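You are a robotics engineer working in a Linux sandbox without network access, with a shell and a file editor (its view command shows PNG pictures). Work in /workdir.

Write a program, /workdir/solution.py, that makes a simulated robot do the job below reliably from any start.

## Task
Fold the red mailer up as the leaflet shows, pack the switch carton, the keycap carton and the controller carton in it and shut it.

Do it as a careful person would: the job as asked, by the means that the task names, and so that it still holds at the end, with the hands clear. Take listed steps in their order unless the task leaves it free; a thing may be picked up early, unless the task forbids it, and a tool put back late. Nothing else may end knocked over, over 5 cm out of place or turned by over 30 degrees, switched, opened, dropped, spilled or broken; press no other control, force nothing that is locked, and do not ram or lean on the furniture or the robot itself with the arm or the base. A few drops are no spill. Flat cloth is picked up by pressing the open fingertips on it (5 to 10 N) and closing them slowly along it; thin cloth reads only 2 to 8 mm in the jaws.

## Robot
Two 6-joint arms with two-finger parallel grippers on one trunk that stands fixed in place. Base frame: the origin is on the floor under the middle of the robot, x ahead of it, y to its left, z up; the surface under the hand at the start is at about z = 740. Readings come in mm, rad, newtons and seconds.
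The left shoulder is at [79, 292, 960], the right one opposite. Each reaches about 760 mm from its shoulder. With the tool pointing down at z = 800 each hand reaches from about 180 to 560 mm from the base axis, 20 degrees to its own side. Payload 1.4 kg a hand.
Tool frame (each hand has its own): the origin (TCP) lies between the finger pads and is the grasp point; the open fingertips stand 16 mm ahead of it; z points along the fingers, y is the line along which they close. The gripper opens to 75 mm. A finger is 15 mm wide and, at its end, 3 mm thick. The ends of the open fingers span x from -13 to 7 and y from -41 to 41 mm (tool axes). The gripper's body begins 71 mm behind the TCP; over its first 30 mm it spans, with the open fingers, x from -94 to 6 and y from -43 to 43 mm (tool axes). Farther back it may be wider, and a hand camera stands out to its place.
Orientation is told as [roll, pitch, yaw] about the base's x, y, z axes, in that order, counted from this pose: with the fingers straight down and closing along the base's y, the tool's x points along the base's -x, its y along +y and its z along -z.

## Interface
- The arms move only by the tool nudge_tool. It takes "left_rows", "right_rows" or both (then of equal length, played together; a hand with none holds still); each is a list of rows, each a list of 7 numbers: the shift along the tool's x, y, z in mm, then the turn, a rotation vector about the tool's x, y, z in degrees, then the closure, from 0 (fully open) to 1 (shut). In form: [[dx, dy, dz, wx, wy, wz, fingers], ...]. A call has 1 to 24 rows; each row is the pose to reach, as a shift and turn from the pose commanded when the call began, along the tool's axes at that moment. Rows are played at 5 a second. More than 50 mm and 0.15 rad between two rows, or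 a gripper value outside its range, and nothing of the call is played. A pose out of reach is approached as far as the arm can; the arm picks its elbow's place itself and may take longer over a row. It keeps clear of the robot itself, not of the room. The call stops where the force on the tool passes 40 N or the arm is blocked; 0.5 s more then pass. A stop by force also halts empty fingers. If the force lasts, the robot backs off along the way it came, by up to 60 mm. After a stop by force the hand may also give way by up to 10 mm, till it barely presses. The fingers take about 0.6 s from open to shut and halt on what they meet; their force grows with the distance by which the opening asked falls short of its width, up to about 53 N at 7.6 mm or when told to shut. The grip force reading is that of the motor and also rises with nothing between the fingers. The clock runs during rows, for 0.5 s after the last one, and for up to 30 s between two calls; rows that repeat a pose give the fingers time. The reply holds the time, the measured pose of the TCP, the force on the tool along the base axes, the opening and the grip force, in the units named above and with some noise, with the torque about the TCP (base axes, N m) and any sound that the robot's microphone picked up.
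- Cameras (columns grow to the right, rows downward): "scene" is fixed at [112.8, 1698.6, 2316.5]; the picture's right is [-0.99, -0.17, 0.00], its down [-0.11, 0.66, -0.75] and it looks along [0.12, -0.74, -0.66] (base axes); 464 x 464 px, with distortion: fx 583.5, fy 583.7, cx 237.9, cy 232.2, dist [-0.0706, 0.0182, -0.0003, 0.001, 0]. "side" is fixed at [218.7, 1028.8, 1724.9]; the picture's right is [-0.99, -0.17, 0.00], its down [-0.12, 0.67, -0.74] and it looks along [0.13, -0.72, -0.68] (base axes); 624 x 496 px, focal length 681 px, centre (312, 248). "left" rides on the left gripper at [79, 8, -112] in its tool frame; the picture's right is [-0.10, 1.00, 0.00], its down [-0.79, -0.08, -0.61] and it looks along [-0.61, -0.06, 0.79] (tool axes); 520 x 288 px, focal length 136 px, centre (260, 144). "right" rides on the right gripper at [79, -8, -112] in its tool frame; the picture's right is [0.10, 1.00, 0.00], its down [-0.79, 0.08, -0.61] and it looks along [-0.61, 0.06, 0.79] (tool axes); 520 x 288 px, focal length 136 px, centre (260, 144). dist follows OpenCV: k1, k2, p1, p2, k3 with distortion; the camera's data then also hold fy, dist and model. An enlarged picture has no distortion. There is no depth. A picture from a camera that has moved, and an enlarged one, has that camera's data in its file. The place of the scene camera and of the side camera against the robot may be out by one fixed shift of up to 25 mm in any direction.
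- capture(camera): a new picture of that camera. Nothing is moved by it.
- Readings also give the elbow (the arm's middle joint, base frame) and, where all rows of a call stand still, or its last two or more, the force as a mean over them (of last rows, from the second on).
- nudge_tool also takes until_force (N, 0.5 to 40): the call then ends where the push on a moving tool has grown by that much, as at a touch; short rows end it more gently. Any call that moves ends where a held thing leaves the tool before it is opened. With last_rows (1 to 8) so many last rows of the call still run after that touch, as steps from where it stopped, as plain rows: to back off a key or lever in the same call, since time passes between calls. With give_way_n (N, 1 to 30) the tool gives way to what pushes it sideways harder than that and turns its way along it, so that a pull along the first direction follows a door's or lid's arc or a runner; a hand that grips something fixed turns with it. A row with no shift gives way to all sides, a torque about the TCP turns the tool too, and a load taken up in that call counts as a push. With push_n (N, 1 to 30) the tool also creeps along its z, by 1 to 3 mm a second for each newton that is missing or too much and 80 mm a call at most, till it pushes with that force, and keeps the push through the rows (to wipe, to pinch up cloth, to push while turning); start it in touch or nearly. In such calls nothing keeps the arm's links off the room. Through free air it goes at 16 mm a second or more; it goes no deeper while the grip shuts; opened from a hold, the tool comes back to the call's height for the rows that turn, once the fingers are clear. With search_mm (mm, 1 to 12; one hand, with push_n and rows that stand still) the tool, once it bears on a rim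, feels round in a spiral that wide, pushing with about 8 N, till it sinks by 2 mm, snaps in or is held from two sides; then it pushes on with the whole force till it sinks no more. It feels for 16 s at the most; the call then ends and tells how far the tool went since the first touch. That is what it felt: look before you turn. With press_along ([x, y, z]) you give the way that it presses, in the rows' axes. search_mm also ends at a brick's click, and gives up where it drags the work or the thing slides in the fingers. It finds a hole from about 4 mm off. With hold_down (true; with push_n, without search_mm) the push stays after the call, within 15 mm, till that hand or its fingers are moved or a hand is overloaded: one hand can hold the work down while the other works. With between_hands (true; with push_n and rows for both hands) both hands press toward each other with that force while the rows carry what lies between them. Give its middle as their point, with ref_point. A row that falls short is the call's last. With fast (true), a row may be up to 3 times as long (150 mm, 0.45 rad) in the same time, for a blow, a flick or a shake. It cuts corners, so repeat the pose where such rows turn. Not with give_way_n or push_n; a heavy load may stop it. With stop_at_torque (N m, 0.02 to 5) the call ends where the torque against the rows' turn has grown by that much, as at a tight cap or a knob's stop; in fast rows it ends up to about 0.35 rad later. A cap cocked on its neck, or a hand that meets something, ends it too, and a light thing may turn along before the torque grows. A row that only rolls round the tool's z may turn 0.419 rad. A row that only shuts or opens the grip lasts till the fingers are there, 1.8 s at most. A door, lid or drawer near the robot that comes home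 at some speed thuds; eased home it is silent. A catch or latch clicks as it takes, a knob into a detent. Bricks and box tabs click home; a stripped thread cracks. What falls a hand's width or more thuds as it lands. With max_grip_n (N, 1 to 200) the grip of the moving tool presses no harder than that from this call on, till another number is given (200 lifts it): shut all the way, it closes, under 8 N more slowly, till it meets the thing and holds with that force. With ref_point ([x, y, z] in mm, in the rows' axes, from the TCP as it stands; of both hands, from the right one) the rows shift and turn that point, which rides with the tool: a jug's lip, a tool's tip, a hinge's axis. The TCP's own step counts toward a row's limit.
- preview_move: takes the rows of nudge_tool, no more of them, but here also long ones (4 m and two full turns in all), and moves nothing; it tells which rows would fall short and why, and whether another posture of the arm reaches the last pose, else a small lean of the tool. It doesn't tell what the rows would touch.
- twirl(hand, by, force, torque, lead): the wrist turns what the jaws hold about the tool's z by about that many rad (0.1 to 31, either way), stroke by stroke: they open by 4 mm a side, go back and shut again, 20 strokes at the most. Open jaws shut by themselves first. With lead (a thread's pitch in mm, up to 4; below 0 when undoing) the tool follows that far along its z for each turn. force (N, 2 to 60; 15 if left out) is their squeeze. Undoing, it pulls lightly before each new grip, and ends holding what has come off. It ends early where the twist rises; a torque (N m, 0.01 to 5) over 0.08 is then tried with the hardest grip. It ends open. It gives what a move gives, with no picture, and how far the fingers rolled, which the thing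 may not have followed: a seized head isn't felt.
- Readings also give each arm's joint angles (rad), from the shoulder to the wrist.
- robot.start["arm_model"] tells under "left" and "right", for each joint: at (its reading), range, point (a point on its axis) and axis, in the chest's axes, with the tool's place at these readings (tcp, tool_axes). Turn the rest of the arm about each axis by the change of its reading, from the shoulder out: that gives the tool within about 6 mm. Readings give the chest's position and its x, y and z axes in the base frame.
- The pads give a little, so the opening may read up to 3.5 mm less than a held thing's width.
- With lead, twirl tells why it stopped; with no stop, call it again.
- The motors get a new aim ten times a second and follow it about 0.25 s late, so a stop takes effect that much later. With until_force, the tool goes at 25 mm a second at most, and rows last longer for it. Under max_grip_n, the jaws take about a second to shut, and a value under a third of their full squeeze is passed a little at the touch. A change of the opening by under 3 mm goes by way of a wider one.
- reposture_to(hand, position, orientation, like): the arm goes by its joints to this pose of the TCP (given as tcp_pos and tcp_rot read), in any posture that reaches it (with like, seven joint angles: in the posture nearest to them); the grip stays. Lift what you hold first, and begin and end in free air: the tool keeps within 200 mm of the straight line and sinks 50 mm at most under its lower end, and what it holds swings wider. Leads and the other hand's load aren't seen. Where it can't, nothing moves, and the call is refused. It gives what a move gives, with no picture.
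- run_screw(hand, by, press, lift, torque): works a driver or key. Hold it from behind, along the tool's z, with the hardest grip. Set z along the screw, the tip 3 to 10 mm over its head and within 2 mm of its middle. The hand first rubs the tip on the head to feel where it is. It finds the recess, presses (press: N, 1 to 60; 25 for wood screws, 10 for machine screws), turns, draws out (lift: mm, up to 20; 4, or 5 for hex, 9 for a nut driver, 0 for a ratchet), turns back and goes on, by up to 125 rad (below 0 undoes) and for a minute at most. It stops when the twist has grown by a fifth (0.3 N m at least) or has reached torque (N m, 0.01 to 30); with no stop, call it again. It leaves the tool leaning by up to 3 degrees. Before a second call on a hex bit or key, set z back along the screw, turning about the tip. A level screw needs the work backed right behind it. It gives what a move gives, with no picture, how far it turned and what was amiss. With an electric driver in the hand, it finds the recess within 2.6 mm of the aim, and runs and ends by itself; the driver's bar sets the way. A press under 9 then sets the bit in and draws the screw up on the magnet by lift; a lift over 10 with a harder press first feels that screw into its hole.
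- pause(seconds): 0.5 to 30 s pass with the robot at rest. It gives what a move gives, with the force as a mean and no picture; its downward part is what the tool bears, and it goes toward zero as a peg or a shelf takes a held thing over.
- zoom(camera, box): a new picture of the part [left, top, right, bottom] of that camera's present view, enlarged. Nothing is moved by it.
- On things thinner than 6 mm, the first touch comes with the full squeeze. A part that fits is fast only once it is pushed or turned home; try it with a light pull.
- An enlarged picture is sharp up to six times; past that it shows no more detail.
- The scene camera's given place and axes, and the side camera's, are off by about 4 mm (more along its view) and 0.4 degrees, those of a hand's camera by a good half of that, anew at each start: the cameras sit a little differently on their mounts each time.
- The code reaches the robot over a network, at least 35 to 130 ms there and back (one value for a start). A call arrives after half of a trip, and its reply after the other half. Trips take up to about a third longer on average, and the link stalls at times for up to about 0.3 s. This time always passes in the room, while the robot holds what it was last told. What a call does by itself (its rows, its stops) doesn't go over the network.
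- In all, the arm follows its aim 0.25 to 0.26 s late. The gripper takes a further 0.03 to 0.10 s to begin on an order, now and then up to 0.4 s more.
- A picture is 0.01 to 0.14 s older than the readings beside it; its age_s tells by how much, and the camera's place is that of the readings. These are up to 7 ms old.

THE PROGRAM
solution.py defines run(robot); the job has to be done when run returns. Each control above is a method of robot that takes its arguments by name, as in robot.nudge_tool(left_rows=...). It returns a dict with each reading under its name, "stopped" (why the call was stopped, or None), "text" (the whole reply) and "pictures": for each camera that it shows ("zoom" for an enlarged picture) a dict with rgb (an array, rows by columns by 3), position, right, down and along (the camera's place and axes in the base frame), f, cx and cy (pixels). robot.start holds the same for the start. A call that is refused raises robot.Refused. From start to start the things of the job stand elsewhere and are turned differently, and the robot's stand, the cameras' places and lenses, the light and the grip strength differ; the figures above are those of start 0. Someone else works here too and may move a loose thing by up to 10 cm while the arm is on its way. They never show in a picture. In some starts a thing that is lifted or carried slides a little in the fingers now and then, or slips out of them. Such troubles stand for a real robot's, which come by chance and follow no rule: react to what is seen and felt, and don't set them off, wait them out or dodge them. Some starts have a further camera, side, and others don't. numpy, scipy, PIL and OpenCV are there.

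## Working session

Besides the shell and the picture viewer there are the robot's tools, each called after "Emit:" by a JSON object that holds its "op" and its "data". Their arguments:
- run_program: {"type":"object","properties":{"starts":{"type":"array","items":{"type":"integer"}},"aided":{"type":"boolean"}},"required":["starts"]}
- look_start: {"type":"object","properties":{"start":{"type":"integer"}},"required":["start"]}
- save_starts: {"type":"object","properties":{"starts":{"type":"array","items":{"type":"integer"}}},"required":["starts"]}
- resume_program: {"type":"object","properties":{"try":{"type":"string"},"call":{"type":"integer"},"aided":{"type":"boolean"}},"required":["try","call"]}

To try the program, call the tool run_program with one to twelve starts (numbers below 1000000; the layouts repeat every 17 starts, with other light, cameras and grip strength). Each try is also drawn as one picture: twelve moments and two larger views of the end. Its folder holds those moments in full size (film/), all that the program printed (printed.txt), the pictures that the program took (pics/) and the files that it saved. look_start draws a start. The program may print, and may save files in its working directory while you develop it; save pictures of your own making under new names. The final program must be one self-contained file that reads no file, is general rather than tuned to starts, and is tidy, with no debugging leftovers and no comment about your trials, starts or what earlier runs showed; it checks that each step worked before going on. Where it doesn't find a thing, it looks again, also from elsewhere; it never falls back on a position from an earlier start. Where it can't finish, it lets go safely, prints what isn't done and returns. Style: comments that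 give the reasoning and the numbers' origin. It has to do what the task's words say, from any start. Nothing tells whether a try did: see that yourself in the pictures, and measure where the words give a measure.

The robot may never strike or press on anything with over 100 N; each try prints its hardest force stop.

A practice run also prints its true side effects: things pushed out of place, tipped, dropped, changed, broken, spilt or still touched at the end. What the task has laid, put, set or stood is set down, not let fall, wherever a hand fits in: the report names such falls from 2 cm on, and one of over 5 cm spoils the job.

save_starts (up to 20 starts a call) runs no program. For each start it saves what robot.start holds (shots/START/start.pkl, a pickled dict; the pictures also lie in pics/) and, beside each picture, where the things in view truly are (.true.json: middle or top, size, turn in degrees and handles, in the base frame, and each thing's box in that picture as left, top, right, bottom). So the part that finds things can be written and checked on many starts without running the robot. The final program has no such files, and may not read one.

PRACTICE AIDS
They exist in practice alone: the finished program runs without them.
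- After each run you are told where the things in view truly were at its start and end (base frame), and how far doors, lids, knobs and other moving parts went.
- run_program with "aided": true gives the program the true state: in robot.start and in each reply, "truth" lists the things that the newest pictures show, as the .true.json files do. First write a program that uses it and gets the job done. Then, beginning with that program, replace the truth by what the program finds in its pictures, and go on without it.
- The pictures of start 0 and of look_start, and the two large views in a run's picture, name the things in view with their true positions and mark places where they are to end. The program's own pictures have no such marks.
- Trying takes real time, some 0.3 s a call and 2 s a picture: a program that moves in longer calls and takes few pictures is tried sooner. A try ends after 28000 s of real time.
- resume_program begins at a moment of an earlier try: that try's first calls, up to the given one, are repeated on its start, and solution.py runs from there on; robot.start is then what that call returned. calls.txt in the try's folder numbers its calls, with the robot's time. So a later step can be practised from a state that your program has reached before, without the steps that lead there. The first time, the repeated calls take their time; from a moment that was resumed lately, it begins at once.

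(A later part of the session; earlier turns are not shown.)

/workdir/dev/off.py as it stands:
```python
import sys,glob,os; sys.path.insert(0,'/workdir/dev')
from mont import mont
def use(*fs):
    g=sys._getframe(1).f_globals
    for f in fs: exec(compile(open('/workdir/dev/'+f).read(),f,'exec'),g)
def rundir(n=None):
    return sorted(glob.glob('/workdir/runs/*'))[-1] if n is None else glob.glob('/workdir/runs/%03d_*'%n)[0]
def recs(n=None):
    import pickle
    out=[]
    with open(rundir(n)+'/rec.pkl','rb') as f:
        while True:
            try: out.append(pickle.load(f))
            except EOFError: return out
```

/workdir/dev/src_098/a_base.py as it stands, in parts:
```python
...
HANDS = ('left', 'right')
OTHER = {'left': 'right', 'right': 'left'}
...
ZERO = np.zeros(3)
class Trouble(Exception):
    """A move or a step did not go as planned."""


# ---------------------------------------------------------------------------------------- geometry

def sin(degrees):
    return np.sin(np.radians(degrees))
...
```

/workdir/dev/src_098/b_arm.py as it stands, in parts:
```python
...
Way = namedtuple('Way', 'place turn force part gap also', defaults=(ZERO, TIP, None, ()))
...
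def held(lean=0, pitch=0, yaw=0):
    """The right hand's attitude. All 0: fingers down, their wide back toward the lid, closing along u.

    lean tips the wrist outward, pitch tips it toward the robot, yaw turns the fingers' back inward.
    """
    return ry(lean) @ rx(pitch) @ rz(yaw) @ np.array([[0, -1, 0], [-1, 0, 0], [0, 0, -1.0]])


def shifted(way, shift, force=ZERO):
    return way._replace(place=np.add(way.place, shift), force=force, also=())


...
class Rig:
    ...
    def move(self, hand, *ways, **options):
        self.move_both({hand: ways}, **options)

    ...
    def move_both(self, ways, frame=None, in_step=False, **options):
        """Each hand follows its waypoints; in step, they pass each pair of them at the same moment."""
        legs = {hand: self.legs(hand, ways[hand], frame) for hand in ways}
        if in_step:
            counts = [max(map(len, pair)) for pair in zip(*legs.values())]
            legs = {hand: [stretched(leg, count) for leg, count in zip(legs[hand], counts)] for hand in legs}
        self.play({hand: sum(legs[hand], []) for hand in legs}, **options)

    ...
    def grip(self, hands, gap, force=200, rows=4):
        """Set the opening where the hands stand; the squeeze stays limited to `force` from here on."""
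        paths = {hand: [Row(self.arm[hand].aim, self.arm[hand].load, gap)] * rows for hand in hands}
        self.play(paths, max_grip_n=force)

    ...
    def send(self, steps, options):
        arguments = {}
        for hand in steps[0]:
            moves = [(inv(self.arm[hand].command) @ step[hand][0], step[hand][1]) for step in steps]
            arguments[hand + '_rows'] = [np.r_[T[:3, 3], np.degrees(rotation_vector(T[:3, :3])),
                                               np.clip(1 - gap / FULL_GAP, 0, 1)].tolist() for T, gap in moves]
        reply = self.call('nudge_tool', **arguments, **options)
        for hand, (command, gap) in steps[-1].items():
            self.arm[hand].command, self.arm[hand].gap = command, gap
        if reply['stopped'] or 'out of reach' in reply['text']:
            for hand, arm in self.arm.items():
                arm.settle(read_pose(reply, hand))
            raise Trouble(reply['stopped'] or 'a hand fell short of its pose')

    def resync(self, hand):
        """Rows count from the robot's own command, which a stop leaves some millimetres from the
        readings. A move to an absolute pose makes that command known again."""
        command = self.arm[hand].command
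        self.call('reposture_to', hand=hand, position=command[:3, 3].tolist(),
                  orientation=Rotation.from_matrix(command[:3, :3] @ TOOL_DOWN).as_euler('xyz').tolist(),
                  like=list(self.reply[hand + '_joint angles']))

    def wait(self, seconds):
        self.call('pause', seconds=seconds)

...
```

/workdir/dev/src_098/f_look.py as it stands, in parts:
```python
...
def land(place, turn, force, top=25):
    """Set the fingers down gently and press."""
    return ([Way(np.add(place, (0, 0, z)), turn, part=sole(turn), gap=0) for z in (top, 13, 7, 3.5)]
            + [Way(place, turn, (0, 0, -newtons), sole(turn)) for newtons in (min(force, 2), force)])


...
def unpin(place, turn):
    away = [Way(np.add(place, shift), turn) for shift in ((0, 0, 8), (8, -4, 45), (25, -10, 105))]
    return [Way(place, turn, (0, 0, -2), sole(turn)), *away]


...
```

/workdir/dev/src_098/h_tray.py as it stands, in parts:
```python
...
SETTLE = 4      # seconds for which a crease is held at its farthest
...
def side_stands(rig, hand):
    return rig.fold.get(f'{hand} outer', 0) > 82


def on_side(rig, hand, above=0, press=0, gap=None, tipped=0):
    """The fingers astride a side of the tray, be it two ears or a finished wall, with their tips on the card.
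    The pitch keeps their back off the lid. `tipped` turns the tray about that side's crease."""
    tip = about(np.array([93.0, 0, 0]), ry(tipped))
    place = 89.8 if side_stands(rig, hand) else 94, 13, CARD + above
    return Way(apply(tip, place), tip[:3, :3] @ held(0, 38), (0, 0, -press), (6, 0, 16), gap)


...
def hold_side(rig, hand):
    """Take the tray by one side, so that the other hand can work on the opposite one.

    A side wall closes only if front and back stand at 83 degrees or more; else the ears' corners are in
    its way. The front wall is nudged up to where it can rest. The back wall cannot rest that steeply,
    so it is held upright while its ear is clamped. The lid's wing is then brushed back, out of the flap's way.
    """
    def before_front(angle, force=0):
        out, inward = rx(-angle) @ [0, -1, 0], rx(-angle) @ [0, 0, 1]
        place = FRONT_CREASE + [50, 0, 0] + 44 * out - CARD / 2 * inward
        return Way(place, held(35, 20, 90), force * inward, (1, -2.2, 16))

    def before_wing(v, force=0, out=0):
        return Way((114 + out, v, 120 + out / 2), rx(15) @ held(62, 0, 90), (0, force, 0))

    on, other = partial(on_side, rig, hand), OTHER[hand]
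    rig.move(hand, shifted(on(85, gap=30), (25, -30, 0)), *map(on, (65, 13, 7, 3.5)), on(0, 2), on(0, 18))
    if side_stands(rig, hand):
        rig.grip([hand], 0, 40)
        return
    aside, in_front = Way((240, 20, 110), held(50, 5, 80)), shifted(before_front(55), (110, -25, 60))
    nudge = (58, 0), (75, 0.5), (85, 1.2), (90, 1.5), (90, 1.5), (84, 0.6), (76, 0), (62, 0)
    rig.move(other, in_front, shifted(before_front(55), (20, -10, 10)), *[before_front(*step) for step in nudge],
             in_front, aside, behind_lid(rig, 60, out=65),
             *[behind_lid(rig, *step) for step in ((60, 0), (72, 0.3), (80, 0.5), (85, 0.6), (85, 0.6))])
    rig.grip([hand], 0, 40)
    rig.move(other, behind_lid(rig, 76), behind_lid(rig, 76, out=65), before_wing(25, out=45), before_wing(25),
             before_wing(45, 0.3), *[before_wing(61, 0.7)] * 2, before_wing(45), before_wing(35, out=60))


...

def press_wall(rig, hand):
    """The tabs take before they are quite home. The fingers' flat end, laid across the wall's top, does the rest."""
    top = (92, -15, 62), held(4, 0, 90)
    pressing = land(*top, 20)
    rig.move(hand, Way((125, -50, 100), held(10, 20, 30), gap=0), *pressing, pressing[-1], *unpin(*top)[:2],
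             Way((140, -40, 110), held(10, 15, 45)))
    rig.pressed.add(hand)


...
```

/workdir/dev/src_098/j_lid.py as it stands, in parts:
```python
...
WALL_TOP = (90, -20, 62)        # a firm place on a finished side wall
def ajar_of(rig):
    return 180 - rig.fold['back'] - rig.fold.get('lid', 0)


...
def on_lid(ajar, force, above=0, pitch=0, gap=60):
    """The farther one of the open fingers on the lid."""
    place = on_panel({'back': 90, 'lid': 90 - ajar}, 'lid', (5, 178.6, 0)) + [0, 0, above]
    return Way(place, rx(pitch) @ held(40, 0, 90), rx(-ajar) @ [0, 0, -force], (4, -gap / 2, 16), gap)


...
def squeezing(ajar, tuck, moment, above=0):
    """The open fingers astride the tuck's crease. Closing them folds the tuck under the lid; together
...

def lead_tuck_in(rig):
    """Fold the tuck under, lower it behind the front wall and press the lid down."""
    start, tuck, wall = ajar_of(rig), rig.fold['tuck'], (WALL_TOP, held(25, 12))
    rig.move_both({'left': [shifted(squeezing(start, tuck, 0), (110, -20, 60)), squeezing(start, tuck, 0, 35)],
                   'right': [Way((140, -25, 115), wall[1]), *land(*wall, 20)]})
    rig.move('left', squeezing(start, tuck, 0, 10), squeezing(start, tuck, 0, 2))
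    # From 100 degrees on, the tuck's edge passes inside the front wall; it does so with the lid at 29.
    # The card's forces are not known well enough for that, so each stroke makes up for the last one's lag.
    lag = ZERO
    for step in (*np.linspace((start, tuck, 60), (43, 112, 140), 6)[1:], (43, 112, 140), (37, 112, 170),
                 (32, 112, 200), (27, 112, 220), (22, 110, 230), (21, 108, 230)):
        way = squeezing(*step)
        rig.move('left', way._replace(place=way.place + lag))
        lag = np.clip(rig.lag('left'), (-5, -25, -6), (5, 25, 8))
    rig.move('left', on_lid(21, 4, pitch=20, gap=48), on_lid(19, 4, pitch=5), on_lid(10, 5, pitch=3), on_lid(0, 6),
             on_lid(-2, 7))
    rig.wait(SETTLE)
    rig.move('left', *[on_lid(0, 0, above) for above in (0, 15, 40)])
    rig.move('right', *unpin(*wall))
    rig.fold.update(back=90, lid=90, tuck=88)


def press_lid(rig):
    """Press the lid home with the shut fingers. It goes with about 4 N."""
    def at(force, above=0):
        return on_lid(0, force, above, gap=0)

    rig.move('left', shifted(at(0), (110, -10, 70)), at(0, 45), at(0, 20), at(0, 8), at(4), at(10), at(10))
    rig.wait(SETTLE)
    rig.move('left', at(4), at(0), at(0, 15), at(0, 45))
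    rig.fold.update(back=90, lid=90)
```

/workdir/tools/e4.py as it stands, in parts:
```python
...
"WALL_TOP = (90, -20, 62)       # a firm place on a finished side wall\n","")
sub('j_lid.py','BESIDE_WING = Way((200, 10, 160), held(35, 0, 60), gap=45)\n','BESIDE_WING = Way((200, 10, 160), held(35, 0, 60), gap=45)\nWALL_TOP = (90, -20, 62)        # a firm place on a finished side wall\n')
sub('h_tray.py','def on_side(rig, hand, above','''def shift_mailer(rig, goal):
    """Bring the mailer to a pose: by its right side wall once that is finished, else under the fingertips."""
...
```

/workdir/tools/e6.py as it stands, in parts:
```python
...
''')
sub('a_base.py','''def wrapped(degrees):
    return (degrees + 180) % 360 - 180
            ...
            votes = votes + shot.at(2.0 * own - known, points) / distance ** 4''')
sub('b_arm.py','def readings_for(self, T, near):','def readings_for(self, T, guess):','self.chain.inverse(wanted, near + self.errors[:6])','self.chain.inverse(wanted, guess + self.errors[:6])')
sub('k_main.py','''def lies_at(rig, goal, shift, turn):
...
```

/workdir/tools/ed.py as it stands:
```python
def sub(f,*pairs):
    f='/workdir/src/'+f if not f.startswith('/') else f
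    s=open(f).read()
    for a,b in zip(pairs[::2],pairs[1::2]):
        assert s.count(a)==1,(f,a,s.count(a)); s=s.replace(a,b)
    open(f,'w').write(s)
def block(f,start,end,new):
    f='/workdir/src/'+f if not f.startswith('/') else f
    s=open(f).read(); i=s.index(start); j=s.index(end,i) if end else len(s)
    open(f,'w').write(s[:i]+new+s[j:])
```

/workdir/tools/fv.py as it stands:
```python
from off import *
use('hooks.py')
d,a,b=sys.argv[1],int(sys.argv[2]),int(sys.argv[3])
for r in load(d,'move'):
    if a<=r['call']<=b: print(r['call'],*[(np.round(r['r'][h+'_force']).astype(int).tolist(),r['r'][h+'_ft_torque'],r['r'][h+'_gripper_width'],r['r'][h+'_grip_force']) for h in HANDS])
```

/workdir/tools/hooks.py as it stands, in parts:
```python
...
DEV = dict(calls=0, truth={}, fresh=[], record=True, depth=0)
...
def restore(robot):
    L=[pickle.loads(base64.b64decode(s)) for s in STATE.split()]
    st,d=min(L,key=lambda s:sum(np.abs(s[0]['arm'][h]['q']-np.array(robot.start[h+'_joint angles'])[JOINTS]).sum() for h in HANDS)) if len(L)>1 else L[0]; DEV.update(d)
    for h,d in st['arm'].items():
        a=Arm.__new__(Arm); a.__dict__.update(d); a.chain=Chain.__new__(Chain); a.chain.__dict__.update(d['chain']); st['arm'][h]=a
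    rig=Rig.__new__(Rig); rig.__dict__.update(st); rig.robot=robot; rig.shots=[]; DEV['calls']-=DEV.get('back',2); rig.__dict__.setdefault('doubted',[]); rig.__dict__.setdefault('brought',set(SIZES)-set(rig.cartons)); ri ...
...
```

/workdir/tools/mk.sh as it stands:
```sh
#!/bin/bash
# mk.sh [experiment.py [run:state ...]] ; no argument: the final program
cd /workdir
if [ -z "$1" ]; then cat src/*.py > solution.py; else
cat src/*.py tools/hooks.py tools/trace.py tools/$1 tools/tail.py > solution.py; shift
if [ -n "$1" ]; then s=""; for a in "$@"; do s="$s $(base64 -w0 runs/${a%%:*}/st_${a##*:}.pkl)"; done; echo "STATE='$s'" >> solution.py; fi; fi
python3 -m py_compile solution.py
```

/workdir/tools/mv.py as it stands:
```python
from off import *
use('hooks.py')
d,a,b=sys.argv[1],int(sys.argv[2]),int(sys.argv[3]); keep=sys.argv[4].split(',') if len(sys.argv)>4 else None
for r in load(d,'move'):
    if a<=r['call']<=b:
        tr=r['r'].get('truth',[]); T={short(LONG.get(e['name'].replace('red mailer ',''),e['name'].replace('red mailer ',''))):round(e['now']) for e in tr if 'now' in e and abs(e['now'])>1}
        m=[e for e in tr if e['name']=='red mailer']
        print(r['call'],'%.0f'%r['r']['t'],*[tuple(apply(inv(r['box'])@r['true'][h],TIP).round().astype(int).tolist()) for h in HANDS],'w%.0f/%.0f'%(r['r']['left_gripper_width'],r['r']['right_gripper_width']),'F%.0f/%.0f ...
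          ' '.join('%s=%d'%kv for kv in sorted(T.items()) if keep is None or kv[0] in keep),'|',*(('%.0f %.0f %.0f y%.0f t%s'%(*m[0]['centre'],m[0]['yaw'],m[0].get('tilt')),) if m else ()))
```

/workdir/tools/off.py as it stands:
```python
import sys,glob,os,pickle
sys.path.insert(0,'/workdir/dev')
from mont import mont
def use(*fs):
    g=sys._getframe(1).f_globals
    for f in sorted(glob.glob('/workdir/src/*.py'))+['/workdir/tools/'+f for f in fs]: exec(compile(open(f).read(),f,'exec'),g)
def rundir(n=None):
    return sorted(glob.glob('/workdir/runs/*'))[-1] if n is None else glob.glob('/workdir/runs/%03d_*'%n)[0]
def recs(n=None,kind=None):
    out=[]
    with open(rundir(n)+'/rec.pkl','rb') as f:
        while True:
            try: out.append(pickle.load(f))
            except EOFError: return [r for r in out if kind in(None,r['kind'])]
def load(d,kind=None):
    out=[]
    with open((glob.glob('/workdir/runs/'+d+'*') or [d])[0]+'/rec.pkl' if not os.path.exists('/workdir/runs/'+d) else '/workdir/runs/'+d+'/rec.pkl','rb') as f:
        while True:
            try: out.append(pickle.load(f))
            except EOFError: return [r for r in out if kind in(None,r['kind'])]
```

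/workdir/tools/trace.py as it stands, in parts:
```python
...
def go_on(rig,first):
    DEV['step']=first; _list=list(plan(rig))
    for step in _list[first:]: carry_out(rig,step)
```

```bash
cd /workdir/tools; python3 mv.py 099_start170 208 215 ro,rt,ri; python3 fv.py 099_start170 208 215; python3 mv.py 099_start178 186 192 ro,rt,ri,back,front,lfe,lbe; python3 fv.py 099_start178 186 192; python3 mv.py 099_start170 315 325 lid,tuck,back;  python3 fv.py 099_start170 315 325
```

```text
208 418 (-94, 9, 1) (85, -8, 11) w2/9 F18/24 ri=107 ro=90 rt=74 | 434 3 741 y-90 t0
209 420 (-94, 9, 1) (84, -7, 12) w2/11 F19/25 ri=101 ro=90 rt=80 | 434 3 741 y-90 t0
210 423 (-95, 9, 1) (90, -29, 80) w2/26 F19/-1 ri=101 ro=90 rt=78 | 434 3 741 y-90 t0
211 428 (-94, 9, 1) (84, -20, 59) w2/0 F17/20 ri=94 ro=90 rt=86 | 434 3 741 y-90 t0
212 432 (-94, 9, 1) (140, -39, 109) w2/0 F18/0 rt=86 | 434 3 741 y-90 t0
213 433 (-95, 17, 8) (140, -40, 109) w7/0 F-0/0 rt=86 | 436 0 741 y-91 t0
214 435 (-97, 16, 8) (141, -39, 109) w37/0 F-0/0 rt=86 | 436 0 741 y-91 t0
215 436 (-98, -34, 71) (141, -39, 109) w37/0 F-1/-0 ri=94 ro=90 rt=86 | 436 0 741 y-91 t0
208 ([-2, 2, 18], [-0.54, -0.28, 0.0], 2.2, 52.6) ([-1, -1, 24], [0.4, -0.16, -0.02], 9.2, 22.8)
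209 ([-3, 3, 19], [-0.57, -0.32, -0.01], 2.2, 53.0) ([-1, -4, 25], [1.0, -0.19, 0.03], 11.2, 21.7)
210 ([-2, 1, 19], [-0.6, -0.25, 0.0], 2.2, 52.7) ([2, 1, -1], [0.03, -0.03, 0.04], 25.8, 0.0)
211 ([-1, 1, 17], [-0.53, -0.14, 0.0], 2.2, 52.8) ([2, 1, 20], [0.02, 0.01, 0.03], 0.3, 16.6)
212 ([-2, 2, 18], [-0.51, -0.17, -0.01], 2.2, 52.5) ([1, 1, 0], [-0.03, 0.03, 0.03], 0.3, 16.0)
213 ([1, -1, 0], [0.03, 0.04, -0.04], 7.0, 0.1) ([-1, 1, 0], [-0.01, 0.0, 0.01], 0.3, 16.5)
214 ([-1, -1, 0], [-0.02, -0.03, 0.02], 37.2, 0.0) ([1, 1, 0], [-0.01, -0.01, 0.0], 0.3, 17.0)
215 ([2, 0, -1], [-0.01, -0.01, -0.03], 37.2, 0.0) ([0, 1, 0], [0.01, 0.0, -0.04], 0.3, 16.5)
186 351 (-240, -19, 150) (238, -23, 149) w0/0 F-0/0 lfe=86 | 442 2 741 y-90 t0
187 356 (-95, 11, 0) (238, -22, 149) w30/0 F20/-0 back=68 front=79 lbe=82 lfe=86 | 442 2 741 y-90 t0
188 361 (-95, 10, 0) (49, -67, 43) w30/0 F20/-2 back=68 front=85 lbe=82 lfe=86 | 442 2 741 y-90 t0
189 366 (-95, 10, 0) (91, 61, 121) w30/0 F19/-0 back=89 front=84 lbe=82 lfe=86 | 442 2 741 y-90 t0
190 367 (-92, 19, 9) (91, 61, 121) w15/0 F-0/-0 back=88 front=84 lbe=83 lfe=86 | 443 3 741 y-91 t0
191 370 (-91, 16, 7) (92, 61, 121) w45/0 F1/-0 back=86 front=84 lbe=82 lfe=86 | 442 7 741 y-92 t0
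192 371 (-97, -40, 63) (92, 61, 121) w45/0 F-2/-0 front=84 lbe=82 lfe=86 | 441 7 741 y-92 t0
186 ([2, -1, 0], [-0.03, 0.05, -0.06], 0.0, 37.5) ([1, 1, 0], [-0.05, 0.03, 0.03], 0.0, 34.0)
187 ([-1, -1, 20], [-0.02, -0.06, 0.08], 30.2, 0.1) ([1, 0, 0], [-0.01, 0.01, 0.02], 0.0, 34.2)
188 ([-1, 0, 20], [-0.03, -0.05, 0.03], 30.2, 0.1) ([2, 1, -2], [0.01, -0.07, 0.03], 0.0, 34.6)
189 ([-1, 0, 19], [-0.06, 0.02, -0.06], 30.2, 0.1) ([2, 0, 0], [-0.02, 0.03, 0.01], 0.0, 34.3)
190 ([0, 0, 0], [0.0, -0.04, 0.06], 14.7, 0.0) ([-1, 0, 0], [0.03, 0.01, -0.02], 0.0, 34.7)
191 ([0, 0, 1], [0.03, -0.05, 0.0], 44.6, 0.0) ([1, -1, 0], [-0.02, 0.01, -0.03], 0.0, 34.0)
192 ([3, -1, -2], [-0.01, -0.04, -0.04], 44.6, 0.1) ([2, 0, 0], [0.02, 0.04, 0.04], 0.0, 34.4)
315 630 (-3, -26, 166) (92, -21, 58) w62/0 F1/20 back=91 lid=41 tuck=40 | 442 -2 741 y-88 t0
316 630 (-3, -27, 133) (92, -21, 58) w62/0 F-0/19 lid=41 tuck=41 | 442 -2 741 y-88 t0
317 632 (-2, -31, 124) (92, -21, 58) w65/0 F1/19 lid=42 tuck=56 | 442 -2 741 y-88 t0
318 633 (-4, -27, 117) (92, -21, 58) w60/0 F0/19 lid=44 tuck=70 | 442 -2 741 y-88 t0
319 634 (-6, -24, 108) (92, -21, 58) w52/0 F2/20 lid=48 tuck=85 | 442 -2 741 y-88 t0
320 635 (-6, -19, 107) (92, -21, 58) w47/0 F3/19 lid=48 tuck=99 | 442 -2 741 y-88 t0
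321 636 (-6, -21, 100) (92, -21, 58) w39/0 F2/22 lid=51 tuck=109 | 443 -2 741 y-88 t0
322 637 (-7, -19, 102) (92, -21, 58) w39/0 F2/19 lid=50 tuck=109 | 443 -2 741 y-88 t0
323 638 (-5, -23, 99) (87, -19, 64) w39/0 F2/0 lid=53 tuck=110 | 443 -1 741 y-88 t0
324 640 (-5, -23, 98) (88, -18, 63) w69/0 F1/-0 lid=46 tuck=74 | 451 -3 741 y-92 t0
325 641 (-57, -40, 156) (88, -18, 63) w69/0 F-0/-0 lid=42 tuck=60 | 450 -3 741 y-91 t0
315 ([2, 0, 1], [0.02, 0.0, -0.04], 61.9, 0.1) ([-1, -1, 20], [0.11, 0.07, -0.03], 0.2, 35.8)
316 ([4, 0, 0], [0.01, 0.03, -0.05], 61.9, 0.1) ([0, 1, 19], [0.13, 0.08, -0.01], 0.2, 36.1)
317 ([-2, 1, 1], [-0.06, 0.07, 0.01], 65.1, 0.1) ([0, 0, 19], [0.12, 0.03, 0.03], 0.2, 35.9)
318 ([0, 0, 0], [-0.07, 0.06, -0.02], 60.3, 0.0) ([1, 0, 19], [0.15, 0.06, 0.0], 0.2, 36.2)
319 ([1, 0, 2], [0.03, 0.17, -0.01], 51.9, 1.4) ([0, 0, 20], [0.11, 0.1, 0.01], 0.2, 35.9)
320 ([-1, 0, 3], [-0.02, 0.18, -0.07], 46.6, 1.3) ([0, 0, 19], [0.14, 0.04, 0.02], 0.2, 36.4)
321 ([-4, 0, 2], [0.03, 0.09, -0.04], 39.3, 3.4) ([0, 0, 22], [0.12, 0.04, 0.0], 0.2, 36.5)
322 ([-4, 0, 2], [0.02, 0.08, 0.0], 39.1, 1.6) ([0, 0, 19], [0.1, 0.11, 0.02], 0.2, 35.8)
323 ([-2, 0, 2], [0.03, 0.04, 0.04], 39.1, 1.9) ([0, -1, 0], [0.06, -0.02, 0.0], 0.2, 36.0)
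324 ([-1, 0, 1], [-0.04, 0.02, -0.05], 69.2, 0.3) ([0, 0, 0], [0.05, 0.03, -0.01], 0.2, 36.6)
325 ([2, -1, 0], [0.01, -0.04, 0.02], 69.1, 0.0) ([-1, 0, 0], [0.05, 0.03, 0.0], 0.2, 35.8)
```

```bash
cd /workdir/tools; cat x8.py; cat > e_tmp.py <<'E'
from ed import *
sub('a_base.py','''    """A move or a step did not go as planned."""
''','''    """A move or a step did not go as planned."""


class Slipped(Trouble):
    """The robot stopped because something left the fingers."""
''')
sub('b_arm.py',"""            raise Trouble(reply['stopped'] or 'a hand fell short of its pose')""",
"""            why = reply['stopped'] or 'a hand fell short of its pose'
            raise Slipped(why) if 'left the tool' in why else Trouble(why)""")
block('j_lid.py','def lead_tuck_in','def press_lid','''def lead_tuck_in(rig):
    """Fold the tuck under, lower it behind the front wall and press the lid down."""
    def stroke(*ways):
        # The squeezed lid counts as a held thing, and a finger that leaves it for a moment stops both
        # hands and takes their force away. Nothing is lost by that: they bear on again and go on.
        for _ in range(3):
            with suppress(Slipped):
                return rig.move('left', *ways)
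            rig.move('right', holding[-1])
        raise Trouble('the lid keeps leaving the fingers')

    start, tuck, wall = ajar_of(rig), rig.fold['tuck'], (WALL_TOP, held(25, 12))
    holding = land(*wall, 20)
    rig.move_both({'left': [shifted(squeezing(start, tuck, 0), (110, -20, 60)), squeezing(start, tuck, 0, 35)],
                   'right': [Way((140, -25, 115), wall[1]), *holding]})
    rig.move('left', squeezing(start, tuck, 0, 10), squeezing(start, tuck, 0, 2))
    # From 100 degrees on, the tuck's edge passes inside the front wall; it does so with the lid at 29.
    # The card's forces are not known well enough for that, so each stroke makes up for the last one's lag.
    lag = ZERO
    for step in (*np.linspace((start, tuck, 60), (43, 112, 140), 6)[1:], (43, 112, 140), (37, 112, 170),
                 (32, 112, 200), (27, 112, 220), (22, 110, 230), (21, 108, 230)):
        way = squeezing(*step)
        stroke(way._replace(place=way.place + lag))
        lag = np.clip(rig.lag('left'), (-5, -25, -6), (5, 25, 8))
    stroke(on_lid(21, 4, pitch=20, gap=48), on_lid(19, 4, pitch=5), on_lid(10, 5, pitch=3), on_lid(0, 6), on_lid(-2, 7))
    rig.wait(SETTLE)
    rig.move('left', *[on_lid(0, 0, above) for above in (0, 15, 40)])
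    rig.move('right', *unpin(*wall))
    for hand in HANDS:
        rig.resync(hand)
    rig.fold.update(back=90, lid=90, tuck=88)


''')
E
python3 e_tmp.py; awk 'length>120' ../src/*.py; cat > x9.py <<'E'
def run(robot):
    rig=restore(robot); go_on(rig,DEV['step'])
E
./mk.sh x9.py 099_start170:16 099_start172:16; grep "st 16" ../runs/099_start17[02]/log.txt; sed -n '310,316p' ../runs/099_start170/calls.txt
```

```text
def run(robot):
    rig=restore(robot)
    def views(tag):
        look(rig,{'lid':(0,96)}); base=list(rig.shots); fr=lookout_frame(rig)
        for nm,way in(('far',FARTHER_BACK),('low',Way((200,90,40),rz(60)@held(0,35),gap=0)),('low2',Way((190,-70,30),rz(60)@held(0,40),gap=0))):
            try:
                s=shots_from(rig,way,fr); o=[]
                for lid0 in(78,90):
                    w,b,f=_fit(base+s,rig.box,{**rig.fold,'lid':lid0,'back':90},{'back':(74,106),'lid':(0,96),'tuck':(0,96)}); o.append('%.3f ajar %.1f tuck %.0f'%(w,180-f['back']-f['lid'],f['tuck']))
                T=true_fold(); log(tag,nm,o,'true',180-T['back']-T['lid'],'lid' in DEV['fresh'],DEV['calls'])
            except Trouble as e: log(nm,e)
            rig.mirror(BESIDE,frame=fr)
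    peek(rig); views('ajar')
    rig.move('left',on_lid(0,0,60,gap=0),on_lid(0,0,30,gap=0),on_lid(0,0,14,gap=0),*[on_lid(0,8,gap=0)]*4)
    rig.move('left',on_lid(0,0,gap=0),on_lid(0,0,30,gap=0),on_lid(0,0,60,gap=0)); peek(rig); views('shut')
../runs/099_start170/log.txt:   = st 16 call 312
../runs/099_start172/log.txt:   = st 16 call 293
310 619.4 s pause
311 621.1 s nudge_tool
312 624.2 s nudge_tool
313 624.2 s capture
314 624.3 s capture
315 629.5 s nudge_tool
316 630.5 s nudge_tool
```

Emit:
{"op": "resume_program", "data": {"try": "099_start170", "call": 312, "aided": true}}

```text
start 170: the program ran to its end; ended at 620 s after 5 calls; force stops 0; side effects: none; picture: runs/100_start170/film.png
truly, at the start (base frame, mm): red mailer middle [309.0, 72.0, 741.0], turned -105.0 degrees; switch carton middle [330.0, 392.0, 749.0], turned 172.0 degrees; red mailer inside top [313.0, 71.0, 743.0], turned -105.0 degrees; keycap carton middle [537.0, -183.0, 748.0], turned -163.0 degrees; controller carton middle [434.0, -224.0, 748.0], turned -14.0 degrees; red mailer left wall top middle [348.0, 222.0, 741.0], turned to -0.0 degrees (shut 90.0, open 0.0); red mailer left outer wall middle [340.0, 190.0, 741.0], turned to -0.0 degrees (shut 90.0, open 0.0); red mailer right back ear middle [357.0, -57.0, 741.0], turned to 0.0 degrees (shut 90.0, open 0.0); red mailer left inner wall middle [357.0, 252.0, 741.0], turned to -0.0 degrees (shut 90.0, open 0.0); red mailer right wall top middle [270.0, -78.0, 741.0], turned to -0.0 degrees (shut 90.0, open 0.0); red mailer right outer wall middle [278.0, -47.0, 741.0], turned to -0.0 degrees (shut 90.0, open 0.0); red mailer right inner wall middle [262.0, -108.0, 741.0], turned to -0.0 degrees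 (shut 90.0, open 0.0); red mailer left back ear middle [414.0, 160.0, 741.0], turned to 0.0 degrees (shut 90.0, open 0.0); red mailer left front ear middle [261.0, 201.0, 741.0], turned to -0.0 degrees (shut 90.0, open 0.0); red mailer right lid wing middle [437.0, -69.0, 741.0], turned to 0.0 degrees (shut 90.0, open 0.0); red mailer right front ear middle [204.0, -17.0, 741.0], turned to -0.0 degrees (shut 90.0, open 0.0)
truly, at the end (base frame, mm): red mailer middle [515.0, -15.0, 741.0], turned -107.0 degrees; switch carton middle [493.0, 370.0, 749.0], turned 180.0 degrees; red mailer inside top [519.0, -16.0, 743.0], turned -107.0 degrees; keycap carton middle [479.0, -379.0, 748.0], turned 179.0 degrees; controller carton middle [375.0, -379.0, 748.0], turned -1.0 degrees; red mailer tuck flap middle [623.0, -48.0, 914.0], turned to -0.9 degrees (shut 90.0, open 0.0); red mailer front wall middle [455.0, 3.0, 768.0], turned to 66.8 degrees (shut 90.0, open 0.0); red mailer lid middle [599.0, -40.0, 843.0], turned to -0.9 degrees (shut 90.0, open 0.0); red mailer left front ear middle [501.0, 84.0, 776.0], turned to 86.3 degrees (shut 90.0, open 0.0); red mailer right lid wing middle [570.0, -139.0, 844.0], turned to -1.2 degrees (shut 90.0, open 0.0); red mailer right front ear middle [448.0, -92.0, 776.0], turned to 81.7 degrees (shut 90.0, open 0.0); red mailer left lid wing middle [628.0, 59.0, 844.0], turned to 0.0 degrees (shut 90.0, open 0.0); red mailer right inner wall middle [484.0, -121.0, 804.0], turned to 61.6 degrees (shut 90.0, open 0.0); red mailer right wall top middle [477.0, -144.0, 787.0], turned to 41.5 degrees (shut 90.0, open 0.0); red mailer left back ear middle [579.0, 62.0, 775.0], turned to 82.6 degrees (shut 90.0, open 0.0); red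 mailer back wall middle [574.0, -33.0, 769.0], turned to 71.2 degrees (shut 90.0, open 0.0)
truly, parts that move: red mailer left wall top turns from 90 (shut) to 0 (open) degrees: -0 at the start, -0.2 to 0.9 on the way, -0.1 at the end; red mailer left outer wall turns from 90 (shut) to 0 (open) degrees: -0 at the start, -0.1 to 7.4 on the way, 0.1 at the end; red mailer right back ear turns from 90 (shut) to 0 (open) degrees: 0 at the start, -6.4 to 137 on the way, 78.4 at the end; red mailer left inner wall turns from 90 (shut) to 0 (open) degrees: -0 at the start, -0.1 to 0.5 on the way, -0.1 at the end; red mailer right wall top turns from 90 (shut) to 0 (open) degrees: -0 at the start, -0.2 to 80.1 on the way, 41.5 at the end; red mailer right outer wall turns from 90 (shut) to 0 (open) degrees: -0 at the start, -0 to 90.4 on the way, 45.8 at the end; red mailer right inner wall turns from 90 (shut) to 0 (open) degrees: -0 at the start, -0 to 111.8 on the way, 61.6 at the end; red mailer left back ear turns from 90 (shut) to 0 (open) degrees: 0 at the start, -6.4 to 143.8 on the way, 82.6 at the end
While trying to lead the tuck in: a hand fell short of its pose
```

Emit:
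{"op": "resume_program", "data": {"try": "099_start172", "call": 293, "aided": true}}

```text
start 172: the program ran to its end; ended at 616 s after 26 calls; force stops 0; side effects: none; picture: runs/101_start172/film.png
truly, at the start (base frame, mm): red mailer middle [439.0, 47.0, 741.0], turned -107.0 degrees; switch carton middle [582.0, 276.0, 749.0], turned 173.0 degrees; red mailer inside top [443.0, 46.0, 743.0], turned -107.0 degrees; keycap carton middle [680.0, -217.0, 748.0], turned -28.0 degrees; controller carton middle [452.0, -271.0, 748.0], turned 31.0 degrees; red mailer front wall middle [362.0, 71.0, 741.0], turned to 0.0 degrees (shut 90.0, open 0.0); red mailer left front ear middle [397.0, 178.0, 741.0], turned to -0.0 degrees (shut 90.0, open 0.0); red mailer left outer wall middle [475.0, 164.0, 741.0], turned to -0.0 degrees (shut 90.0, open 0.0); red mailer right front ear middle [330.0, -37.0, 741.0], turned to -0.0 degrees (shut 90.0, open 0.0); red mailer left wall top middle [485.0, 195.0, 741.0], turned to -0.0 degrees (shut 90.0, open 0.0); red mailer left inner wall middle [494.0, 225.0, 741.0], turned to -0.0 degrees (shut 90.0, open 0.0); red mailer right outer wall middle [402.0, -70.0, 741.0], turned to -0.0 degrees (shut 90.0, open 0.0); red mailer back wall middle [516.0, 23.0, 741.0], turned to -0.0 degrees (shut 90.0, open 0.0); red mailer left back ear middle [548.0, 131.0, 741.0], turned to 0.0 degrees (shut 90.0, open 0.0); red mailer right wall top middle [393.0, -101.0, 741.0], turned to -0.0 degrees (shut 90.0, open 0.0); red mailer right inner wall middle [383.0, -131.0, 741.0], turned to -0.0 degrees (shut 90.0, open 0.0)
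truly, at the end (base frame, mm): red mailer middle [439.0, -5.0, 741.0], turned -92.0 degrees; switch carton middle [443.0, 50.0, 752.0], turned 178.0 degrees; red mailer inside top [443.0, -5.0, 743.0], turned -92.0 degrees; keycap carton middle [440.0, -55.0, 751.0], turned 0.0 degrees; controller carton middle [438.0, -5.0, 751.0], turned -1.0 degrees; red mailer right wall top middle [436.0, -95.0, 799.0], turned to 94.1 degrees (shut 90.0, open 0.0); red mailer left wall top middle [442.0, 85.0, 800.0], turned to 86.4 degrees (shut 90.0, open 0.0); red mailer right outer wall middle [435.0, -98.0, 771.0], turned to 89.6 degrees (shut 90.0, open 0.0); red mailer left front ear middle [411.0, 86.0, 771.0], turned to 89.4 degrees (shut 90.0, open 0.0); red mailer right front ear middle [404.0, -94.0, 771.0], turned to 89.4 degrees (shut 90.0, open 0.0); red mailer left outer wall middle [443.0, 89.0, 771.0], turned to 89.5 degrees (shut 90.0, open 0.0); red mailer right lid wing middle [437.0, -87.0, 776.0], turned to 88.5 degrees (shut 90.0, open 0.0); red mailer right inner wall middle [436.0, -91.0, 771.0], turned to 85.6 degrees (shut 90.0, open 0.0); red mailer left inner wall middle [442.0, 81.0, 772.0], turned to 92.8 degrees (shut 90.0, open 0.0); red mailer left lid wing middle [443.0, 77.0, 776.0], turned to 88.9 degrees (shut 90.0, open 0.0); red mailer right back ear middle [464.0, -96.0, 769.0], turned to 89.5 degrees (shut 90.0, open 0.0)
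truly, parts that move: red mailer front wall turns from 90 (shut) to 0 (open) degrees: 0 at the start, 0 to 141.1 on the way, 85 at the end; red mailer left front ear turns from 90 (shut) to 0 (open) degrees: -0 at the start, -13.1 to 148.1 on the way, 89.4 at the end; red mailer left outer wall turns from 90 (shut) to 0 (open) degrees: -0 at the start, -0.1 to 90.4 on the way, 89.5 at the end; red mailer right front ear turns from 90 (shut) to 0 (open) degrees: -0 at the start, -13.1 to 150 on the way, 89.4 at the end; red mailer left wall top turns from 90 (shut) to 0 (open) degrees: -0 at the start, -0.2 to 94.7 on the way, 86.4 at the end; red mailer left inner wall turns from 90 (shut) to 0 (open) degrees: -0 at the start, -0 to 111.1 on the way, 92.8 at the end; red mailer right outer wall turns from 90 (shut) to 0 (open) degrees: -0 at the start, -0 to 90.4 on the way, 89.6 at the end; red mailer back wall turns from 90 (shut) to 0 (open) degrees: -0 at the start, -0 to 91.3 on the way, 91.3 at the end
```

```bash
cd /workdir/tools; cut -c1-150 ../runs/101_start172/log.txt; grep -h "^XX.*limit\|^XX.*stopped" ../runs/08[0-9]_*/log.txt ../runs/09[0-9]_*/log.txt | cut -c1-130
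```

```text
lead_tuck_in  c312 t607 
look  c319 t616 [0.004] @443 5 -91 err 4 10 1.1 | front=91/85? lid=89/91? tuck=86/88? lt=74/86 lw=86/89 rt=73/94 ri=100/86 rw=87/88
   = st 17 call 319
real time 35.27 cpu 3.15
XX shut_lid  call 347 Trouble('stopped in row 9 (left hand): the held thing left the tool; the commanded pose is now the measured 
XX start_front  call 102 Trouble('stopped in row 11 (right hand): the held thing left the tool; the commanded pose is now the meas
XX roll_side right call 242 Trouble('stopped in row 3 (right hand): the force on the tool passed its limit at 40 N (the readings a
XX roll_side right call 271 Trouble('stopped in row 2 (right hand): the force on the tool passed its limit at 40 N (the readings a
XX roll_side right call 268 Trouble('stopped in row 5 (left hand): the force on the tool passed its limit at 40 N (the readings ar
XX pack controller call 350 Trouble('stopped in row 6 (right hand): the held thing left the tool; the commanded pose is now the me
XX roll_side right call 187 Trouble('stopped in row 5 (left hand): the force on the tool passed its limit at 40 N (the readings ar
XX roll_side right call 246 Trouble('stopped in row 3 (right hand): the arm was blocked; the commanded pose is now the measured on
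XX roll_side right call 187 Trouble('stopped in row 3 (right hand): the force on the tool passed its limit at 42 N (the readings a
XX pick controller call 99 Trouble("stopped in row 24 (right hand): the arm was blocked (arm near the robot's body); the commanded
XX park controller call 99 Trouble("stopped in row 24 (right hand): the arm was blocked (arm near the robot's body); the commanded
XX pack switch call 265 Trouble('stopped in row 1 (left hand): the held thing left the tool; the commanded pose is now the measure
XX raise_front  call 123 Trouble('stopped in row 15 (left hand): the arm was blocked (hand on something outside); the commanded po
XX roll_side right call 230 Trouble('stopped in row 3 (right hand): the arm was blocked; the commanded pose is now the measured on
XX roll_side right call 260 Trouble('stopped in row 3 (right hand): the arm was blocked; the commanded pose is now the measured on
XX roll_side right call 289 Trouble('stopped in row 3 (right hand): the force on the tool passed its limit at 40 N (the readings a
XX park controller call 66 Trouble('stopped in row 3 (right hand): the held thing left the tool; the commanded pose is now the mea
XX start_front  call 128 Trouble('stopped in row 11 (right hand): the held thing left the tool; the commanded pose is now the meas
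XX roll_side right call 208 Trouble('stopped in row 24 (right hand): the held thing left the tool; the commanded pose is now the m
XX roll_side left call 235 Trouble('stopped in row 24 (left hand): the held thing left the tool; the commanded pose is now the mea
XX roll_side right call 188 Trouble('stopped in row 24 (right hand): the held thing left the tool; the commanded pose is now the m
XX roll_side left call 222 Trouble('stopped in row 24 (left hand): the held thing left the tool; the commanded pose is now the mea
XX roll_side left call 251 Trouble('stopped in row 20 (left hand): the held thing left the tool; the commanded pose is now the mea
XX slide_nearer right keycap 46 call 52 Trouble('stopped in row 17 (right hand): the force on the tool passed its limit at 40 N (t
XX pick keycap call 52 Trouble('stopped in row 17 (right hand): the force on the tool passed its limit at 40 N (the readings are f
XX park keycap call 52 Trouble('stopped in row 17 (right hand): the force on the tool passed its limit at 40 N (the readings are f
XX roll_side left call 249 Trouble('stopped in row 24 (left hand): the held thing left the tool; the commanded pose is now the mea
XX roll_side right call 218 Trouble('stopped in row 24 (right hand): the held thing left the tool; the commanded pose is now the m
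XX roll_side right call 251 Trouble('stopped in row 4 (right hand): the held thing left the tool; the commanded pose is now the me
XX roll_side right call 270 Trouble('stopped in row 1 (left hand): the force on the tool passed its limit at 40 N (the readings ar
XX roll_side right call 297 Trouble('stopped in row 6 (right hand): the held thing left the tool; the commanded pose is now the me
XX roll_side right call 193 Trouble('stopped in row 24 (right hand): the held thing left the tool; the commanded pose is now the m
XX roll_side left call 220 Trouble('stopped in row 24 (left hand): the held thing left the tool; the commanded pose is now the mea
XX roll_side left call 213 Trouble('stopped in row 24 (left hand): the held thing left the tool; the commanded pose is now the mea
XX roll_side left call 221 Trouble('stopped in row 15 (right hand): the arm was blocked (hand on something outside); the commanded
XX roll_side right call 212 Trouble('stopped in row 3 (right hand): the force on the tool passed its limit at 40 N (the readings a
XX roll_side right call 239 Trouble('stopped in row 5 (right hand): the held thing left the tool; the commanded pose is now the me
XX roll_side right call 282 Trouble('stopped in row 1 (right hand): the force on the tool passed its limit at 44 N (the readings a
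XX roll_side right call 211 Trouble('stopped in row 1 (right hand): the held thing left the tool; the commanded pose is now the me
XX roll_side right call 199 Trouble('stopped in row 3 (right hand): the held thing left the tool; the commanded pose is now the me
XX shut_lid  call 308 Trouble('stopped in row 1 (left hand): the held thing left the tool; the commanded pose is now the measured 
XX shut_lid  call 309 Trouble('stopped in row 1 (left hand): the held thing left the tool; the commanded pose is now the measured 
XX park switch call 45 Trouble('stopped in row 12 (left hand): the held thing left the tool; the commanded pose is now the measure
XX slide_nearer right keycap 46 call 52 Trouble('stopped in row 17 (right hand): the force on the tool passed its limit at 40 N (t
XX pick keycap call 52 Trouble('stopped in row 17 (right hand): the force on the tool passed its limit at 40 N (the readings are f
XX park keycap call 52 Trouble('stopped in row 17 (right hand): the force on the tool passed its limit at 40 N (the readings are f
XX roll_side left call 210 Trouble('stopped in row 5 (right hand): the force on the tool passed its limit at 40 N (the readings ar
XX roll_side right call 213 Trouble('stopped in row 6 (left hand): the force on the tool passed its limit at 40 N (the readings ar
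XX lead_tuck_in  call 323 Trouble('stopped in row 1 (left hand): the held thing left the tool; the commanded pose is now the measu
XX lead_tuck_in  call 347 Trouble('stopped in row 1 (left hand): the held thing left the tool; the commanded pose is now the measu
XX lead_tuck_in  call 304 Trouble('stopped in row 1 (left hand): the held thing left the tool; the commanded pose is now the measu
XX roll_side right call 190 Trouble('stopped in row 1 (left hand): the force on the tool passed its limit at 40 N (the readings ar
```

```bash
cd /workdir/tools; cat > e_tmp.py <<'E'
from ed import *
sub('h_tray.py','''    on, other = partial(on_side, rig, hand), OTHER[hand]
''','''    def clamp():
        # Fingertips that slide over the creases under the full press can snag on them.
        rig.move(hand, on(0, 8), on(0, 8))
        rig.grip([hand], 0, 40)

    on, other = partial(on_side, rig, hand), OTHER[hand]
''','''    if side_stands(rig, hand):
        rig.grip([hand], 0, 40)
        return
''','''    if side_stands(rig, hand):
        clamp()
        return
''','''(85, 0.6), (85, 0.6))])
    rig.grip([hand], 0, 40)
''','''(85, 0.6), (85, 0.6))])
    clamp()
''','''    press_wall(rig, hand)
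    rig.move(other, on_side(rig, other, 0, 2), on_side(rig, other, 2, gap=26), on_side(rig, other, 65),
''','''    press_wall(rig, hand)
    rig.move(other, *[on_side(rig, other, 0, 2)] * 3, on_side(rig, other, 2, gap=26), on_side(rig, other, 65),
''')
E
python3 e_tmp.py; sed -n '/^def hold_side/,/^def straddle/p;/^def roll_side/,/^def side_done/p' ../src/h_tray.py
```

```text
def hold_side(rig, hand):
    """Take the tray by one side, so that the other hand can work on the opposite one.

    A side wall closes only if front and back stand at 83 degrees or more; else the ears' corners are in
    its way. The front wall is nudged up to where it can rest. The back wall cannot rest that steeply,
    so it is held upright while its ear is clamped. The lid's wing is then brushed back, out of the flap's way.
    """
    def before_front(angle, force=0):
        out, inward = rx(-angle) @ [0, -1, 0], rx(-angle) @ [0, 0, 1]
        place = FRONT_CREASE + [50, 0, 0] + 44 * out - CARD / 2 * inward
        return Way(place, held(35, 20, 90), force * inward, (1, -2.2, 16))

    def before_wing(v, force=0, out=0):
        return Way((114 + out, v, 120 + out / 2), rx(15) @ held(62, 0, 90), (0, force, 0))

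    def clamp():
        # Fingertips that slide over the creases under the full press can snag on them.
        rig.move(hand, on(0, 8), on(0, 8))
        rig.grip([hand], 0, 40)

    on, other = partial(on_side, rig, hand), OTHER[hand]
    rig.move(hand, shifted(on(85, gap=30), (25, -30, 0)), *map(on, (65, 13, 7, 3.5)), on(0, 2), on(0, 18))
    if side_stands(rig, hand):
        clamp()
        return
    aside, in_front = Way((240, 20, 110), held(50, 5, 80)), shifted(before_front(55), (110, -25, 60))
    nudge = (58, 0), (75, 0.5), (85, 1.2), (90, 1.5), (90, 1.5), (84, 0.6), (76, 0), (62, 0)
    rig.move(other, in_front, shifted(before_front(55), (20, -10, 10)), *[before_front(*step) for step in nudge],
             in_front, aside, behind_lid(rig, 60, out=65),
             *[behind_lid(rig, *step) for step in ((60, 0), (72, 0.3), (80, 0.5), (85, 0.6), (85, 0.6))])
    clamp()
    rig.move(other, behind_lid(rig, 76), behind_lid(rig, 76, out=65), before_wing(25, out=45), before_wing(25),
             before_wing(45, 0.3), *[before_wing(61, 0.7)] * 2, before_wing(45), before_wing(35, out=60))


# The side flaps are worked a little before their middle, where the fingers' back stays off the lid.
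FLAP_V, FLAP_TURN = -8, held(55, 26)
ASTRIDE = Way((89.6, FLAP_V + 6, 14), held(0, 26))      # the fingers on both faces of a double wall


def under_flap(angle, force=2):
    """A finger on the outer wall's part of a side flap."""
    out, inward = ry(-angle) @ [1, 0, 0], ry(-angle) @ [0, 0, 1]
    return Way([93, FLAP_V, CARD / 2] + 44 * out - 3.5 * inward, FLAP_TURN, force * (inward - 0.35 * out))


def get_under_flap(rig, hand):
    """Bring a finger under a side flap, for which the other hand tips the tray by 8 degrees."""
    def at(u, z):
        return Way((u, FLAP_V, z), FLAP_TURN)

    other = OTHER[hand]
    rig.move_both({hand: [at(255, 80), at(245, 15), at(245, 15)], other: [on_side(rig, other, 0, 6, tipped=8)]})
    rig.move(hand, at(195, 9))
    # Leaning 2 degrees the other way, that hand then keeps the whole base down.
    rig.move_both({hand: [at(190, 20)], other: [on_side(rig, other, 0, 10), on_side(rig, other, 0, 18, tipped=-2)]})


def straddle(upper, lower, force=ZERO):
def roll_side(rig, hand):
    """Make one side wall, while the other hand holds the tray by the opposite side."""
    other = OTHER[hand]
    rig.pressed.discard(hand)
    hold_side(rig, other)
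    if not side_stands(rig, hand):
        get_under_flap(rig, hand)
        roll_flap(rig, hand)
        seat_wall(rig, hand)
    press_wall(rig, hand)
    rig.move(other, *[on_side(rig, other, 0, 2)] * 3, on_side(rig, other, 2, gap=26), on_side(rig, other, 65),
             shifted(on_side(rig, other, 85), (25, -30, 0)), max_grip_n=200)
    finished = {'outer': 90, 'top': 81, 'inner': 99, 'front ear': 90, 'back ear': 90}
    rig.fold.update({f'{hand} {name}': angle for name, angle in finished.items()}, front=84, back=86)


def side_done(rig, hand):
```

```bash
cd /workdir/tools; cat > e_tmp.py <<'E'
from ed import *
sub('h_tray.py',"        # Fingertips that slide over the creases under the full press can snag on them.\n","        # The fingertips slide over the card's creases as they close, so the press is eased for that.\n")
E
python3 e_tmp.py; ./mk.sh full.py
```

```text
(no output)
```

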